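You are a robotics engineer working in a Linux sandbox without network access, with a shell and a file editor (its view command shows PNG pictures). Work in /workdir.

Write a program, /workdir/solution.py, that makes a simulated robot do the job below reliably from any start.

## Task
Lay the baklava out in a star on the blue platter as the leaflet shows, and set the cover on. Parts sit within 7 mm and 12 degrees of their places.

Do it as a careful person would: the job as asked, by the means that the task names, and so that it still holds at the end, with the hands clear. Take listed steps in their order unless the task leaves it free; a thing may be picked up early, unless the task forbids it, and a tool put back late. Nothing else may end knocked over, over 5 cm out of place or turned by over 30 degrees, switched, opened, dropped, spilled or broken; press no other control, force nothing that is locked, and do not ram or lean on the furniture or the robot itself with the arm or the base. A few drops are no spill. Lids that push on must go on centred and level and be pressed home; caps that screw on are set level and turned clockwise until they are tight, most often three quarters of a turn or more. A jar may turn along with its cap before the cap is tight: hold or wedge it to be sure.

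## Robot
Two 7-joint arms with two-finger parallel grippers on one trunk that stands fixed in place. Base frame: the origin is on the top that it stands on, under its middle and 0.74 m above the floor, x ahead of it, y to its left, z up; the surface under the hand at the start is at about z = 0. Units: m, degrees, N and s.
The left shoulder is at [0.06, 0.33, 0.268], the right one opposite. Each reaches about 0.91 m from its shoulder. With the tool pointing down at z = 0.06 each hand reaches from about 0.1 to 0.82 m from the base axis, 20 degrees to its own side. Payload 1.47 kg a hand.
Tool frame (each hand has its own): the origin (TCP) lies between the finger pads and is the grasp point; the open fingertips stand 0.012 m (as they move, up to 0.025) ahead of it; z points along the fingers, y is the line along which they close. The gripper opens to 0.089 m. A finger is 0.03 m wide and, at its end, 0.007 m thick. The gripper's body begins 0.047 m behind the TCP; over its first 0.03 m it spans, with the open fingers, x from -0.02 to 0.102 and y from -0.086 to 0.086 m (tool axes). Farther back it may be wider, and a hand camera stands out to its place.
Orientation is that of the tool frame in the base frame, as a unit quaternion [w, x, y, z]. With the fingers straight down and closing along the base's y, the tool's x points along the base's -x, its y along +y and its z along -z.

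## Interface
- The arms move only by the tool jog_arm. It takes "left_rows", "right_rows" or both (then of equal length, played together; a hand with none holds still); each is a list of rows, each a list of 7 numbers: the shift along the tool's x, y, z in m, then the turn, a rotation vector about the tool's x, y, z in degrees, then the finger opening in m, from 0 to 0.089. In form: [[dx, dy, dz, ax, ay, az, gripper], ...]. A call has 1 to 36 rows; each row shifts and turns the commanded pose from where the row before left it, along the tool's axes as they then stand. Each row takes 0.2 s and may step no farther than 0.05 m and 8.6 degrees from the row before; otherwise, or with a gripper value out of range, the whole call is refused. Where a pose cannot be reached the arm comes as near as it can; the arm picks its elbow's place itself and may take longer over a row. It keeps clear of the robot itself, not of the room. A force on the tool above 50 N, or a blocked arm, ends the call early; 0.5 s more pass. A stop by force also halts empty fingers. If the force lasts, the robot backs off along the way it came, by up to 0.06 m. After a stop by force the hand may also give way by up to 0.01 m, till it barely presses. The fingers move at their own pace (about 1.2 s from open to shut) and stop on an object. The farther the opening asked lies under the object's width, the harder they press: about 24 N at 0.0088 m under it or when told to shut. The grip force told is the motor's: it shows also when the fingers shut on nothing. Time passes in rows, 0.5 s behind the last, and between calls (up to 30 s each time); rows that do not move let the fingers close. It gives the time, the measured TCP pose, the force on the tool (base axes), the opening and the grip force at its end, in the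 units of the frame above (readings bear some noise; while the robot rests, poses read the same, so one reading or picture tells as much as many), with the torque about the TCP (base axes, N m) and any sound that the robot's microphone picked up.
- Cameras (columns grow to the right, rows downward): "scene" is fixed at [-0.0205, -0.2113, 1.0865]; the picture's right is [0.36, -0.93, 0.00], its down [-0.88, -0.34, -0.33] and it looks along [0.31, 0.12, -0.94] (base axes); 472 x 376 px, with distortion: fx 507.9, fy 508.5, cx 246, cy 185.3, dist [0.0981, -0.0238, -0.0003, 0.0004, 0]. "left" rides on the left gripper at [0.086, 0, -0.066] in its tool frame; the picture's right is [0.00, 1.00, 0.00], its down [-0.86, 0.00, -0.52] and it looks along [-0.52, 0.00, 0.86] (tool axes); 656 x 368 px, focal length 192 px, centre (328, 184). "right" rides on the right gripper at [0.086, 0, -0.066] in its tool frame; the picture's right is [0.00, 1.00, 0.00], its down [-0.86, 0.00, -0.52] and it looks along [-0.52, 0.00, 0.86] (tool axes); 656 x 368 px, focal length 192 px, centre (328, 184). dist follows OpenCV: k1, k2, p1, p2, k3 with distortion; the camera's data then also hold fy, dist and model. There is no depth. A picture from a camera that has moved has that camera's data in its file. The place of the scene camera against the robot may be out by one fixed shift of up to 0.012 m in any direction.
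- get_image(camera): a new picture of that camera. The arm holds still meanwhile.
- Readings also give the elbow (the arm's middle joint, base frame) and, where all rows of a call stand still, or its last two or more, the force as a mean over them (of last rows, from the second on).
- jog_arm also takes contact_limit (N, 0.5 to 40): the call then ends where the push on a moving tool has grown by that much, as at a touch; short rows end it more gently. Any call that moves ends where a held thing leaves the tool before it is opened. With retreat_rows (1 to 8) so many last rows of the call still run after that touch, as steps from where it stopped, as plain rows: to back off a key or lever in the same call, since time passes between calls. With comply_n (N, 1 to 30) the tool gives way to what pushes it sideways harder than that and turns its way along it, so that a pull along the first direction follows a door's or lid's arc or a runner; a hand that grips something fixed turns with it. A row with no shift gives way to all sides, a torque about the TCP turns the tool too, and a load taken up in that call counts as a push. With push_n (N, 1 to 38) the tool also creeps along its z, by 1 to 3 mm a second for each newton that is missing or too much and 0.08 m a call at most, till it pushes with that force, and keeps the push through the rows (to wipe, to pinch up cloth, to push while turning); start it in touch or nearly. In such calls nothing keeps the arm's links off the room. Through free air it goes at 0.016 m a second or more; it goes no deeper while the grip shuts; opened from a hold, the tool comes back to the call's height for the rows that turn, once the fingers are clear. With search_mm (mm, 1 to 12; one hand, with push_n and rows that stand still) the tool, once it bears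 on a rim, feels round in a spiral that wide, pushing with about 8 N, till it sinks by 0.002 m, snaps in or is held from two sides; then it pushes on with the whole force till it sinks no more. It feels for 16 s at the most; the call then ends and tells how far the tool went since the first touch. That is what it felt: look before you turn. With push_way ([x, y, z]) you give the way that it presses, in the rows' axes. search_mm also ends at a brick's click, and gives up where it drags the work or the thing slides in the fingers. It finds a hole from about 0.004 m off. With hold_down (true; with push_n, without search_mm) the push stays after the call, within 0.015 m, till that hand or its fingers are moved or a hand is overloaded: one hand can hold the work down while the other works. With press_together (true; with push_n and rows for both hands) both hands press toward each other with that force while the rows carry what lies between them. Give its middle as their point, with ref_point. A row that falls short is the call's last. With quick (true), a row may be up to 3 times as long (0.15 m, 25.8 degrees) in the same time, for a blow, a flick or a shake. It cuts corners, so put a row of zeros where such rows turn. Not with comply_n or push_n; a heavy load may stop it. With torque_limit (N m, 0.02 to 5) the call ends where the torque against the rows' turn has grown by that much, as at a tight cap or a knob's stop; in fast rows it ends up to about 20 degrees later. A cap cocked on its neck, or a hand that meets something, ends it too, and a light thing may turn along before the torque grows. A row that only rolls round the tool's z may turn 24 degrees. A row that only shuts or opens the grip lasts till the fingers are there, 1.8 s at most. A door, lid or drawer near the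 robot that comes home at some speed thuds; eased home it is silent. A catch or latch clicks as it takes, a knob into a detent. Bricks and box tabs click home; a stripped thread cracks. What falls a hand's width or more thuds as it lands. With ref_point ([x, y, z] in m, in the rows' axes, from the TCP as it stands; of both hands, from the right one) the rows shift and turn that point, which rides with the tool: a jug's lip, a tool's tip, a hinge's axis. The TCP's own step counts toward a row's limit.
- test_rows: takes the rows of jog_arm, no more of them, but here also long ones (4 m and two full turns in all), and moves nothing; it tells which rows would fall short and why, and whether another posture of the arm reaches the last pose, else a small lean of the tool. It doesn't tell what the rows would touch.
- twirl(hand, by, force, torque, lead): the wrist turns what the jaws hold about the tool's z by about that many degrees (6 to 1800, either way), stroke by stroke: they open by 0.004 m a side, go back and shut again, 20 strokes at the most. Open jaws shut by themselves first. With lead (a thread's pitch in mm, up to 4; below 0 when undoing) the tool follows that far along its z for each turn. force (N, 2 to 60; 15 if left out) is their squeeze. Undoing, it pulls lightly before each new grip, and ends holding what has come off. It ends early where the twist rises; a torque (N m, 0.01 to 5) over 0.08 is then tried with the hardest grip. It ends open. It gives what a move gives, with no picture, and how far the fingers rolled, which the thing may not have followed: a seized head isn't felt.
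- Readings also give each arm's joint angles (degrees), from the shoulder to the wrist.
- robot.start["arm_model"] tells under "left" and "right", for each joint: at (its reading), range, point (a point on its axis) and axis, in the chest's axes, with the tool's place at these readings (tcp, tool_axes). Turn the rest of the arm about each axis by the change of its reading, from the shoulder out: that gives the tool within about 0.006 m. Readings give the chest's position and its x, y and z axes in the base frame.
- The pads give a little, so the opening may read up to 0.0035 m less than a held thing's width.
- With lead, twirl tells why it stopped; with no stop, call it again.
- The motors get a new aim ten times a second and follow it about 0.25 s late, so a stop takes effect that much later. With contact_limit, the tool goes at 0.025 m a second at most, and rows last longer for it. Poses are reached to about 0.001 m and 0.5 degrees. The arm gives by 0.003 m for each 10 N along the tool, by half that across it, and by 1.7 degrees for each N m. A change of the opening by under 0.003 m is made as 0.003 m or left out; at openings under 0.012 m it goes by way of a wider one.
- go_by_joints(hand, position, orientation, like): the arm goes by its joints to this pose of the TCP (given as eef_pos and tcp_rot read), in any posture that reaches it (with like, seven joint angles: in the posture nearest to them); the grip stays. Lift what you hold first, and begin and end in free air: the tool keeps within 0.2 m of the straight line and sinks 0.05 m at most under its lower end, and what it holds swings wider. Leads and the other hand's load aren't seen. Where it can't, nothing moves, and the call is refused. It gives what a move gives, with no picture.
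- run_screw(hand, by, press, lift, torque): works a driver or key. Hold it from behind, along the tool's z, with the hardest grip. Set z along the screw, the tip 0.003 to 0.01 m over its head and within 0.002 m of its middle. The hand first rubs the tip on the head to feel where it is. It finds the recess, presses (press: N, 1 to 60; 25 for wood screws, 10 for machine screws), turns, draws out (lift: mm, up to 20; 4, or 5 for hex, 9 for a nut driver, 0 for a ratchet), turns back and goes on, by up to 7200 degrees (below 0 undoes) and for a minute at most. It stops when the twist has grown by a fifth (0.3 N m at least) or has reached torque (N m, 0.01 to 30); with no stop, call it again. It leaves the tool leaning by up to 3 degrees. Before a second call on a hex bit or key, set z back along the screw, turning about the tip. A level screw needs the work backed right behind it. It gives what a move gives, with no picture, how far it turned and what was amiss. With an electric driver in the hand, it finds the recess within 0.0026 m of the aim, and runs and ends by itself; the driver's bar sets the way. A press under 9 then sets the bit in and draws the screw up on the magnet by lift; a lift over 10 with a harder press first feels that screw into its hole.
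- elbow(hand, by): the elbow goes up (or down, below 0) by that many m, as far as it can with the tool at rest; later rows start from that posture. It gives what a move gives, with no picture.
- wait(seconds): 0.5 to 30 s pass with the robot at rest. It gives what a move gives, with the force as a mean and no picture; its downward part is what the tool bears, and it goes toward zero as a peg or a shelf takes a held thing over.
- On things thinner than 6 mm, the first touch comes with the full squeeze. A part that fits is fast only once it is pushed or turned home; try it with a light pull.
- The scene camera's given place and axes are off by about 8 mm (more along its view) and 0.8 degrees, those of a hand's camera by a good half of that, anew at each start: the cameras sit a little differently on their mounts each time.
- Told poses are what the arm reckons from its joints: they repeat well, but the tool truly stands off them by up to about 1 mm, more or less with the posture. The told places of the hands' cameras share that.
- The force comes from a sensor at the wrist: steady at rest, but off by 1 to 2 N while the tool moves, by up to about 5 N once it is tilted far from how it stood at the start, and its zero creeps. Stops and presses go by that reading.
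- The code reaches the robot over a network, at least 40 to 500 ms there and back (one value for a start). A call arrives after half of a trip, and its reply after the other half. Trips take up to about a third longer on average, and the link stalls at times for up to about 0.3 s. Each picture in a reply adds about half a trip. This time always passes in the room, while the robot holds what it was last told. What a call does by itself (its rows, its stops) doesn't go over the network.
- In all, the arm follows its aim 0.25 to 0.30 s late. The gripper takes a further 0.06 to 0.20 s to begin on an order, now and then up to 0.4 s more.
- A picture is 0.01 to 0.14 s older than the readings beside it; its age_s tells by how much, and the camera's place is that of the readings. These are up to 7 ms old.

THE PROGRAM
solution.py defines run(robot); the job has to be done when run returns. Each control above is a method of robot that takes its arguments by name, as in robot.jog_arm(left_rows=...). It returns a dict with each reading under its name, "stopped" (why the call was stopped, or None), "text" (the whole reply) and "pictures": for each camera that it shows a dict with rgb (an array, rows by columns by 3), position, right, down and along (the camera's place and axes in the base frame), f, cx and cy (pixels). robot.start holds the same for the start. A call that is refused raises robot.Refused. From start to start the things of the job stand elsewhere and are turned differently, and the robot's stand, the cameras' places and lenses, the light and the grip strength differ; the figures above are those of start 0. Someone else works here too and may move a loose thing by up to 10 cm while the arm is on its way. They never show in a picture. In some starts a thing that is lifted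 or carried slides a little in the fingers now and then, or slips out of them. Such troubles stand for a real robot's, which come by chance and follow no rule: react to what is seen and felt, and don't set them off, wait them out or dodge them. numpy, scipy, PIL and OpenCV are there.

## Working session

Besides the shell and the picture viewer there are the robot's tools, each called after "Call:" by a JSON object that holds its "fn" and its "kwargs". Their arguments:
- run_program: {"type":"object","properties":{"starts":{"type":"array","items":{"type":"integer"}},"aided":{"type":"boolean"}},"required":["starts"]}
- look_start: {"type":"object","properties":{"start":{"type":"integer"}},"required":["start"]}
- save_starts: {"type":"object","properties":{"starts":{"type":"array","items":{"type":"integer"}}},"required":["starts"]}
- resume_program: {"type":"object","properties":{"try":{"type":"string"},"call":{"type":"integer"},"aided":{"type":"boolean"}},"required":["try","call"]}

Start 0 reads:
time: 0.0
left_eef_pos: [0.4167, 0.2017, 0.2797]
left_tcp_rot: [0.001, 0.001, 1.0, 0.0]
left_force: [0.0, 0.0, 0.0]
left_wrist_torque: [0.0, 0.0, 0.0]
left_finger_gap: 0.0888
left_grip_force: 0.1
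left_joint angles: [38.1, -20.0, -15.9, 127.7, -5.7, 71.7, -155.2]
left_elbow: [0.027, 0.374, 0.561]
right_eef_pos: [0.4362, -0.1546, 0.2601]
right_tcp_rot: [0.0, 0.001, 1.0, -0.001]
right_force: [0.0, 0.0, 0.0]
right_wrist_torque: [0.0, 0.0, 0.0]
right_finger_gap: 0.0888
right_grip_force: 0.0
right_joint angles: [83.3, -19.8, -51.9, 123.4, -16.5, 69.9, -141.0]
right_elbow: [0.093, -0.403, 0.5548]
chest position: [0.0, 0.0001, 0.2682]
chest axes: [[1.0, -0.0004, 0.0], [0.0004, 1.0, 0.0], [0.0, 0.0, 1.0]]
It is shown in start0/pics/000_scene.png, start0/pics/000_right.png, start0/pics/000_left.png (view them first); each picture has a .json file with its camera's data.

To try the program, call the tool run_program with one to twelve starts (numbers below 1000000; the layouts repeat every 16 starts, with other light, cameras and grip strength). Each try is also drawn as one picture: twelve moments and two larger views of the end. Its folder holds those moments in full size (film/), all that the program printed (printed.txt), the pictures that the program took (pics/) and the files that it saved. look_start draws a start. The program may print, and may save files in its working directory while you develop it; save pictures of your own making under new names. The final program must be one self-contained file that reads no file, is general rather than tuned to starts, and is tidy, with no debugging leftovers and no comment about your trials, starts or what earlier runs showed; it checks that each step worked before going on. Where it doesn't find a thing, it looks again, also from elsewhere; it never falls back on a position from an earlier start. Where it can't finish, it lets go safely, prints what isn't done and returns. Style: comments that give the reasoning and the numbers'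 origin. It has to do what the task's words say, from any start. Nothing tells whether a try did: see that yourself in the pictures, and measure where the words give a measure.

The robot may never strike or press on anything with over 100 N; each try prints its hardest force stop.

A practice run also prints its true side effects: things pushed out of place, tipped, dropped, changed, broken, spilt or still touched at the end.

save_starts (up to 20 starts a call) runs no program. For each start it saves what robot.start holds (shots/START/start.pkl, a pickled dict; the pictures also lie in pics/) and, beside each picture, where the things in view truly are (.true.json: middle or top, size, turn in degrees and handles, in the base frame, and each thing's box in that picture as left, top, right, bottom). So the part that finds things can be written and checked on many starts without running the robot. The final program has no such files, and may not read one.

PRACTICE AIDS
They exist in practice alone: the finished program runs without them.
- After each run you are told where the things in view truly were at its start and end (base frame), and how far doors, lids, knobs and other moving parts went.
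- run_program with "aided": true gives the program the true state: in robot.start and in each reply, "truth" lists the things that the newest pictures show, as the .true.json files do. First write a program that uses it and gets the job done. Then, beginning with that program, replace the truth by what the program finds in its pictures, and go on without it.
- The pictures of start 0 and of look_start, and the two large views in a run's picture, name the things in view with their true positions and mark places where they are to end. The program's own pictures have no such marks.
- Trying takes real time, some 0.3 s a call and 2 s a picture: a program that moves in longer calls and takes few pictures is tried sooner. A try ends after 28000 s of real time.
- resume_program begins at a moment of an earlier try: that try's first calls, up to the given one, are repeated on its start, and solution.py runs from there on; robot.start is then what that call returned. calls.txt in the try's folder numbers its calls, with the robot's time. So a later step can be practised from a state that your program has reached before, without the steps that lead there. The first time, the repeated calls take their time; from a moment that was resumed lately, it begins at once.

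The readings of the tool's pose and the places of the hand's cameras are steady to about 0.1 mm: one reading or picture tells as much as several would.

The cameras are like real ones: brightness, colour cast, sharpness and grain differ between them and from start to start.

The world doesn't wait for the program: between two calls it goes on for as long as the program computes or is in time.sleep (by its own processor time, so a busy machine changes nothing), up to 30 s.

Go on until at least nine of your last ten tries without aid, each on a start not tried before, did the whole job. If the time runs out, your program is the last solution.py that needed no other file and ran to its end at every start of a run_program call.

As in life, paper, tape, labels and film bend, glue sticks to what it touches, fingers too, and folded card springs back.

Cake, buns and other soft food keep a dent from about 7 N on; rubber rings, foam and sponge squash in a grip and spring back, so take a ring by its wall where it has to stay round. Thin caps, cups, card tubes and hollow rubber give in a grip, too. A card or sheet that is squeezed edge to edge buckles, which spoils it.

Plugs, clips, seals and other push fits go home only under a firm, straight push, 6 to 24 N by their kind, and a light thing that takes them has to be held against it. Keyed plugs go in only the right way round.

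```bash
cd /workdir; ls -laR . | head -50; cat start0/pics/*.json; nproc; free -g
```

```text
.:
total 16
drwxr-xr-x  4 agent agent 4096 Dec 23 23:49 .
drwxr-xr-x 22 root  root  4096 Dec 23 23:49 ..
drwxr-xr-x  2 agent agent 4096 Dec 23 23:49 pics
drwxr-xr-x  3 agent agent 4096 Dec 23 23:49 start0

./pics:
total 8
drwxr-xr-x 2 agent agent 4096 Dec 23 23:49 .
drwxr-xr-x 4 agent agent 4096 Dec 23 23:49 ..

./start0:
total 12
drwxr-xr-x 3 agent agent 4096 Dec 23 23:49 .
drwxr-xr-x 4 agent agent 4096 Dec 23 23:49 ..
drwxr-xr-x 2 agent agent 4096 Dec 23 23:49 pics

./start0/pics:
total 996
drwxr-xr-x 2 agent agent   4096 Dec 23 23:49 .
drwxr-xr-x 3 agent agent   4096 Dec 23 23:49 ..
-rw-r--r-- 1 agent agent    196 Jan  1  1970 000_left.json
-rw-r--r-- 1 agent agent 360287 Jan  1  1970 000_left.png
-rw-r--r-- 1 agent agent    195 Jan  1  1970 000_right.json
-rw-r--r-- 1 agent agent 375930 Jan  1  1970 000_right.png
-rw-r--r-- 1 agent agent    277 Jan  1  1970 000_scene.json
-rw-r--r-- 1 agent agent 261588 Jan  1  1970 000_scene.png
{"position": [0.3302, 0.2024, 0.3464], "right": [0.0013, 1.0, -0.0015], "down": [0.8553, -0.0003, 0.5181], "along": [0.5181, -0.002, -0.8553], "f": 191.5, "cx": 328.0, "cy": 184.0, "age_s": 0.122}{"position": [0.3509, -0.1546, 0.326], "right": [0.0016, 1.0, -0.002], "down": [0.8556, -0.0003, 0.5176], "along": [0.5176, -0.0025, -0.8556], "f": 191.5, "cx": 328.0, "cy": 184.0, "age_s": 0.12}{"position": [-0.0205, -0.2113, 1.0865], "right": [0.3579, -0.9337, 0.0], "down": [-0.8817, -0.338, -0.3293], "along": [0.3075, 0.1179, -0.9442], "f": 507.9, "cx": 246.0, "cy": 185.3, "fy": 508.5, "dist": [0.0981, -0.0238, -0.0003, 0.0004, 0], "model": "radial", "age_s": 0.13}2
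               total        used        free      shared  buff/cache   available
Mem:               3           0           3           0           0           3
Swap:              0           0           0
```

View /workdir/start0/pics/000_scene.png

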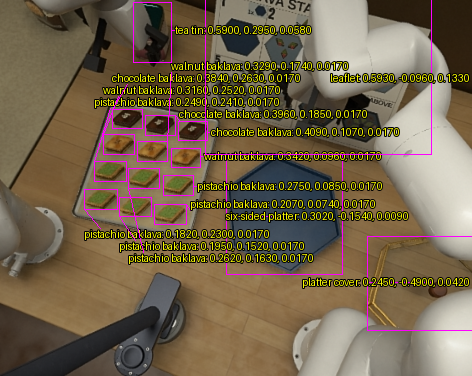

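View /workdir/start0/pics/000_right.png

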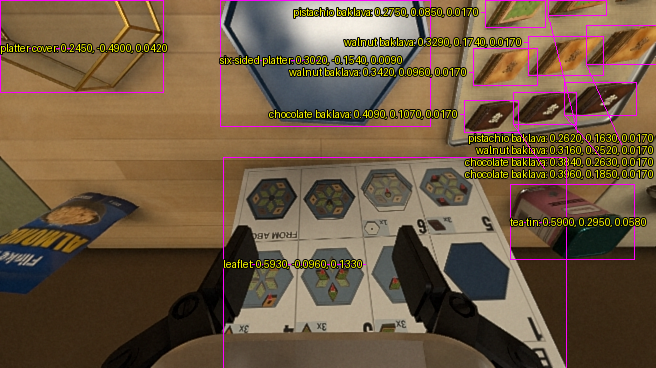

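View /workdir/start0/pics/000_left.png

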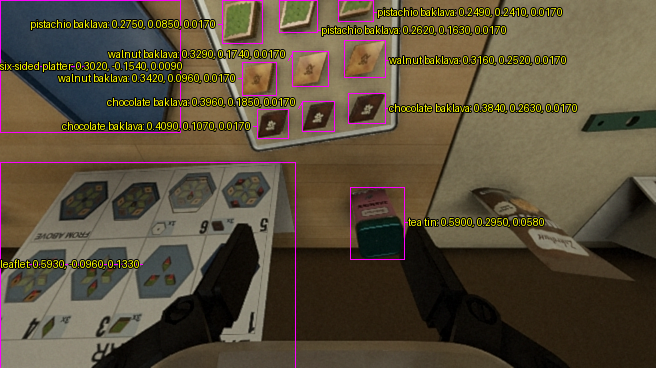

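Call:
{"fn": "save_starts", "kwargs": {"starts": [0,1,2,3,4,5,6,7,8,9,10,11,12,13,14,15,16,17,18,19]}}

```text
shots/0: start.pkl, pics/000_scene.true.json, pics/000_right.true.json, pics/000_left.true.json
shots/1: start.pkl, pics/000_scene.true.json, pics/000_right.true.json, pics/000_left.true.json
shots/2: start.pkl, pics/000_scene.true.json, pics/000_right.true.json, pics/000_left.true.json
shots/3: start.pkl, pics/000_scene.true.json, pics/000_right.true.json, pics/000_left.true.json
shots/4: start.pkl, pics/000_scene.true.json, pics/000_right.true.json, pics/000_left.true.json
shots/5: start.pkl, pics/000_scene.true.json, pics/000_right.true.json, pics/000_left.true.json
shots/6: start.pkl, pics/000_scene.true.json, pics/000_right.true.json, pics/000_left.true.json
shots/7: start.pkl, pics/000_scene.true.json, pics/000_right.true.json, pics/000_left.true.json
shots/8: start.pkl, pics/000_scene.true.json, pics/000_right.true.json, pics/000_left.true.json
shots/9: start.pkl, pics/000_scene.true.json, pics/000_right.true.json, pics/000_left.true.json
shots/10: start.pkl, pics/000_scene.true.json, pics/000_right.true.json, pics/000_left.true.json
shots/11: start.pkl, pics/000_scene.true.json, pics/000_right.true.json, pics/000_left.true.json
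shots/12: start.pkl, pics/000_scene.true.json, pics/000_right.true.json, pics/000_left.true.json
shots/13: start.pkl, pics/000_scene.true.json, pics/000_right.true.json, pics/000_left.true.json
shots/14: start.pkl, pics/000_scene.true.json, pics/000_right.true.json, pics/000_left.true.json
shots/15: start.pkl, pics/000_scene.true.json, pics/000_right.true.json, pics/000_left.true.json
shots/16: start.pkl, pics/000_scene.true.json, pics/000_right.true.json, pics/000_left.true.json
shots/17: start.pkl, pics/000_scene.true.json, pics/000_right.true.json, pics/000_left.true.json
shots/18: start.pkl, pics/000_scene.true.json, pics/000_right.true.json, pics/000_left.true.json
shots/19: start.pkl, pics/000_scene.true.json, pics/000_right.true.json, pics/000_left.true.json
```

Call:
{"fn": "look_start", "kwargs": {"start": 0}}

```text
time: 0.0
left_eef_pos: [0.4167, 0.2017, 0.2797]
left_tcp_rot: [0.001, 0.001, 1.0, 0.0]
left_force: [0.0, 0.0, 0.0]
left_wrist_torque: [0.0, 0.0, 0.0]
left_finger_gap: 0.0888
left_grip_force: 0.1
left_joint angles: [38.1, -20.0, -15.9, 127.7, -5.7, 71.7, -155.2]
left_elbow: [0.027, 0.374, 0.561]
right_eef_pos: [0.4362, -0.1546, 0.2601]
right_tcp_rot: [0.0, 0.001, 1.0, -0.001]
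right_force: [0.0, 0.0, 0.0]
right_wrist_torque: [0.0, 0.0, 0.0]
right_finger_gap: 0.0888
right_grip_force: 0.0
right_joint angles: [83.3, -19.8, -51.9, 123.4, -16.5, 69.9, -141.0]
right_elbow: [0.093, -0.403, 0.5548]
chest position: [0.0, 0.0001, 0.2682]
chest axes: [[1.0, -0.0004, 0.0], [0.0004, 1.0, 0.0], [0.0, 0.0, 1.0]]
pictures: runs/002_start0/pics/000_scene.png, runs/002_start0/pics/000_right.png, runs/002_start0/pics/000_left.png
```

```bash
cd /workdir; ls -R shots/0 runs; cat shots/0/pics/000_scene.true.json; python3 -c "
import pickle
d=pickle.load(open('shots/0/start.pkl','rb'))
for k,v in d.items():
    if k!='pictures': print(k,repr(v))
for k,v in d['pictures'].items(): print(k,{a:(b if a!='rgb' else b.shape) for a,b in v.items()})
"; python3 -c "import cv2,scipy,numpy,sys;print(cv2.__version__,scipy.__version__,numpy.__version__,sys.version)"; pip list 2>/dev/null
```

```text
runs:
002_start0

runs/002_start0:
pics

runs/002_start0/pics:
000_left.json
000_left.png
000_right.json
000_right.png
000_scene.json
000_scene.png

shots/0:
pics
start.pkl

shots/0/pics:
000_left.json
000_left.png
000_left.true.json
000_right.json
000_right.png
000_right.true.json
000_scene.json
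000_scene.png
000_scene.true.json
{"time_s": 0.0, "things": [{"name": "six-sided platter", "centre": [0.302, -0.154, 0.009], "size": [0.274, 0.237, 0.018], "yaw": -93.0, "tilt": 0, "foot_top_z": [0.0, 0.018], "box": [226, 154, 342, 274]}, {"name": "pistachio baklava", "centre": [0.182, 0.23, 0.017], "size": [0.066, 0.039, 0.026], "yaw": -51.0, "tilt": 0, "foot_top_z": [0.004, 0.03], "box": [84, 189, 117, 209]}, {"name": "pistachio baklava", "centre": [0.195, 0.152, 0.017], "size": [0.066, 0.039, 0.026], "yaw": -51.0, "tilt": 0, "foot_top_z": [0.004, 0.03], "box": [119, 197, 151, 216]}, {"name": "pistachio baklava", "centre": [0.207, 0.074, 0.017], "size": [0.066, 0.039, 0.026], "yaw": -51.0, "tilt": 0, "foot_top_z": [0.004, 0.03], "box": [154, 204, 186, 224]}, {"name": "pistachio baklava", "centre": [0.249, 0.241, 0.017], "size": [0.066, 0.039, 0.026], "yaw": -51.0, "tilt": 0, "foot_top_z": [0.004, 0.03], "box": [94, 161, 126, 181]}, {"name": "pistachio baklava", "centre": [0.262, 0.163, 0.017], "size": [0.066, 0.039, 0.026], "yaw": -51.0, "tilt": 0, "foot_top_z": [0.004, 0.03], "box": [128, 168, 159, 188]}, {"name": "pistachio baklava", "centre": [0.275, 0.085, 0.017], "size": [0.066, 0.039, 0.026], "yaw": -51.0, "tilt": 0, "foot_top_z": [0.004, 0.03], "box": [163, 175, 193, 195]}, {"name": "walnut baklava", "centre": [0.316, 0.252, 0.017], "size": [0.066, 0.039, 0.026], "yaw": -51.0, "tilt": 0, "foot_top_z": [0.004, 0.03], "box": [103, 134, 134, 154]}, {"name": "chocolate baklava", "centre": [0.384, 0.263, 0.017], "size": [0.066, 0.039, 0.026], "yaw": -51.0, "tilt": 0, "foot_top_z": [0.004, 0.03], "box": [112, 109, 142, 128]}, {"name": "walnut baklava", "centre": [0.329, 0.174, 0.017], "size": [0.066, 0.039, 0.026], "yaw": -51.0, "tilt": 0, "foot_top_z": [0.004, 0.03],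 "box": [137, 141, 167, 161]}, {"name": "chocolate baklava", "centre": [0.396, 0.185, 0.017], "size": [0.066, 0.039, 0.026], "yaw": -51.0, "tilt": 0, "foot_top_z": [0.004, 0.03], "box": [145, 115, 175, 135]}, {"name": "walnut baklava", "centre": [0.342, 0.096, 0.017], "size": [0.066, 0.039, 0.026], "yaw": -51.0, "tilt": 0, "foot_top_z": [0.004, 0.03], "box": [171, 148, 200, 167]}, {"name": "chocolate baklava", "centre": [0.409, 0.107, 0.017], "size": [0.066, 0.039, 0.026], "yaw": -51.0, "tilt": 0, "foot_top_z": [0.004, 0.03], "box": [178, 121, 207, 140]}, {"name": "platter cover", "centre": [0.245, -0.49, 0.042], "size": [0.25, 0.216, 0.083], "yaw": 2.0, "tilt": 0, "foot_top_z": [0.0, 0.083], "box": [367, 236, 494, 330]}, {"name": "leaflet", "centre": [0.593, -0.096, 0.133], "size": [0.42, 0.193, 0.265], "yaw": -87.0, "tilt": 0, "foot_top_z": [0.0, 0.265], "box": [205, -12, 431, 154]}, {"name": "tea tin", "centre": [0.59, 0.295, 0.058], "size": [0.082, 0.082, 0.115], "yaw": -79.0, "tilt": 0, "foot_top_z": [0.0, 0.115], "box": [133, 2, 171, 62]}]}stopped None
text 'time: 0.0\nleft_eef_pos: [0.4167, 0.2017, 0.2797]\nleft_tcp_rot: [0.001, 0.001, 1.0, 0.0]\nleft_force: [0.0, 0.0, 0.0]\nleft_wrist_torque: [0.0, 0.0, 0.0]\nleft_finger_gap: 0.0888\nleft_grip_force: 0.1\nleft_joint angles: [38.1, -20.0, -15.9, 127.7, -5.7, 71.7, -155.2]\nleft_elbow: [0.027, 0.374, 0.561]\nright_eef_pos: [0.4362, -0.1546, 0.2601]\nright_tcp_rot: [0.0, 0.001, 1.0, -0.001]\nright_force: [0.0, 0.0, 0.0]\nright_wrist_torque: [0.0, 0.0, 0.0]\nright_finger_gap: 0.0888\nright_grip_force: 0.0\nright_joint angles: [83.3, -19.8, -51.9, 123.4, -16.5, 69.9, -141.0]\nright_elbow: [0.093, -0.403, 0.5548]\nchest position: [0.0, 0.0001, 0.2682]\nchest axes: [[1.0, -0.0004, 0.0], [0.0004, 1.0, 0.0], [0.0, 0.0, 1.0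]]'
time 0.0
left_eef_pos [0.4167, 0.2017, 0.2797]
left_tcp_rot [0.001, 0.001, 1.0, 0.0]
left_force [0.0, 0.0, 0.0]
left_wrist_torque [0.0, 0.0, 0.0]
left_finger_gap 0.0888
left_grip_force 0.1
left_joint angles [38.1, -20.0, -15.9, 127.7, -5.7, 71.7, -155.2]
left_elbow [0.027, 0.374, 0.561]
right_eef_pos [0.4362, -0.1546, 0.2601]
right_tcp_rot [0.0, 0.001, 1.0, -0.001]
right_force [0.0, 0.0, 0.0]
right_wrist_torque [0.0, 0.0, 0.0]
right_finger_gap 0.0888
right_grip_force 0.0
right_joint angles [83.3, -19.8, -51.9, 123.4, -16.5, 69.9, -141.0]
right_elbow [0.093, -0.403, 0.5548]
chest position [0.0, 0.0001, 0.2682]
chest axes [[1.0, -0.0004, 0.0], [0.0004, 1.0, 0.0], [0.0, 0.0, 1.0]]
arm_model {'left': {'at': [38.09, -20.04, -15.91, 127.65, -5.69, 71.7, -155.16], 'range': [[-175.0, 175.0], [-116.0, 118.0], [-175.0, 175.0], [-3.0, 181.0], [-175.0, 175.0], [-95.0, 178.0], [-175.0, 175.0]], 'point': [[0.06, 0.33, 0.0], [0.06, 0.33, 0.0], [-0.019, 0.3919, 0.2753], [0.0272, 0.374, 0.2926], [0.3474, 0.234, 0.2587], [0.3474, 0.234, 0.2587], [0.4165, 0.202, 0.1618]], 'axis': [[0.0, 0.0, -1.0], [0.6169, 0.7871, 0.0], [0.2697, -0.2114, -0.9394], [0.3905, 0.9158, -0.0939], [-0.8617, 0.3996, 0.3129], [0.4208, 0.9072, 0.0002], [-0.0012, 0.0003, 1.0]], 'slides': [False, False, False, False, False, False, False], 'tcp': [0.4166, 0.2019, 0.012], 'tool_axes': [[-1.0, 0.0007, -0.0012], [0.0007, 1.0, -0.0003], [0.0012, -0.0003, -1.0]]}, 'right': {'at': [83.31, -19.78, -51.89, 123.38, -16.53, 69.94, -140.99], 'range': [[-175.0, 175.0], [-116.0, 118.0], [-175.0, 175.0], [-3.0, 181.0], [-175.0, 175.0], [-95.0, 178.0], [-175.0, 175.0]], 'point': [[0.06, -0.33, 0.0], [0.06, -0.33, 0.0], [0.0485, -0.4285, 0.2758], [0.093, -0.403, 0.2867], [0.377, -0.202, 0.2389], [0.377, -0.202, 0.2389], [0.4361,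 -0.1543, 0.1419]], 'axis': [[0.0, 0.0, 1.0], [-0.9932, 0.1164, 0.0], [-0.0394, -0.336, 0.941], [-0.5268, 0.8072, 0.2662], [0.7307, 0.5901, -0.3433], [-0.6285, 0.7778, -0.001], [0.0004, -0.001, -1.0]], 'slides': [False, False, False, False, False, False, False], 'tcp': [0.4362, -0.1544, -0.0079], 'tool_axes': [[-1.0, 0.0012, -0.0004], [0.0012, 1.0, -0.001], [0.0004, -0.001, -1.0]]}}
scene {'position': array([-0.0205, -0.2113,  1.0865]), 'right': array([ 0.3579, -0.9337,  0.    ]), 'down': array([-0.8817, -0.338 , -0.3293]), 'along': array([ 0.3075,  0.1179, -0.9442]), 'f': 507.9, 'cx': 246.0, 'cy': 185.3, 'fy': 508.5, 'dist': array([ 0.0981, -0.0238, -0.0003,  0.0004,  0.    ]), 'model': 'radial', 'age_s': 0.13, 'rgb': (376, 472, 3)}
right {'position': array([ 0.3509, -0.1546,  0.326 ]), 'right': array([ 0.0016,  1.    , -0.002 ]), 'down': array([ 8.556e-01, -3.000e-04,  5.176e-01]), 'along': array([ 0.5176, -0.0025, -0.8556]), 'f': 191.5, 'cx': 328.0, 'cy': 184.0, 'age_s': 0.12, 'rgb': (368, 656, 3)}
left {'position': array([0.3302, 0.2024, 0.3464]), 'right': array([ 0.0013,  1.    , -0.0015]), 'down': array([ 8.553e-01, -3.000e-04,  5.181e-01]), 'along': array([ 0.5181, -0.002 , -0.8553]), 'f': 191.5, 'cx': 328.0, 'cy': 184.0, 'age_s': 0.122, 'rgb': (368, 656, 3)}
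4.12.0 1.16.1 2.3.5 3.13.15 (main, Aug  5 2026, 12:25:43) [GCC 15.3.0]
```

```bash
cd /workdir; mkdir -p tmp; python3 -c "
import cv2,numpy as np
for g in range(2):
  ims=[cv2.imread(f'shots/{i}/pics/000_scene.png') for i in range(g*8,g*8+8)]
  print([i.shape for i in ims])
  ims=[cv2.resize(i,(472,376)) for i in ims]
  cv2.imwrite(f'tmp/m{g}.png',np.vstack([np.hstack(ims[i*4:i*4+4]) for i in range(2)]))
"
```

```text
[(376, 472, 3), (376, 472, 3), (376, 472, 3), (376, 472, 3), (376, 472, 3), (376, 472, 3), (376, 472, 3), (376, 472, 3)]
[(376, 472, 3), (376, 472, 3), (376, 472, 3), (376, 472, 3), (376, 472, 3), (376, 472, 3), (376, 472, 3), (376, 472, 3)]
```

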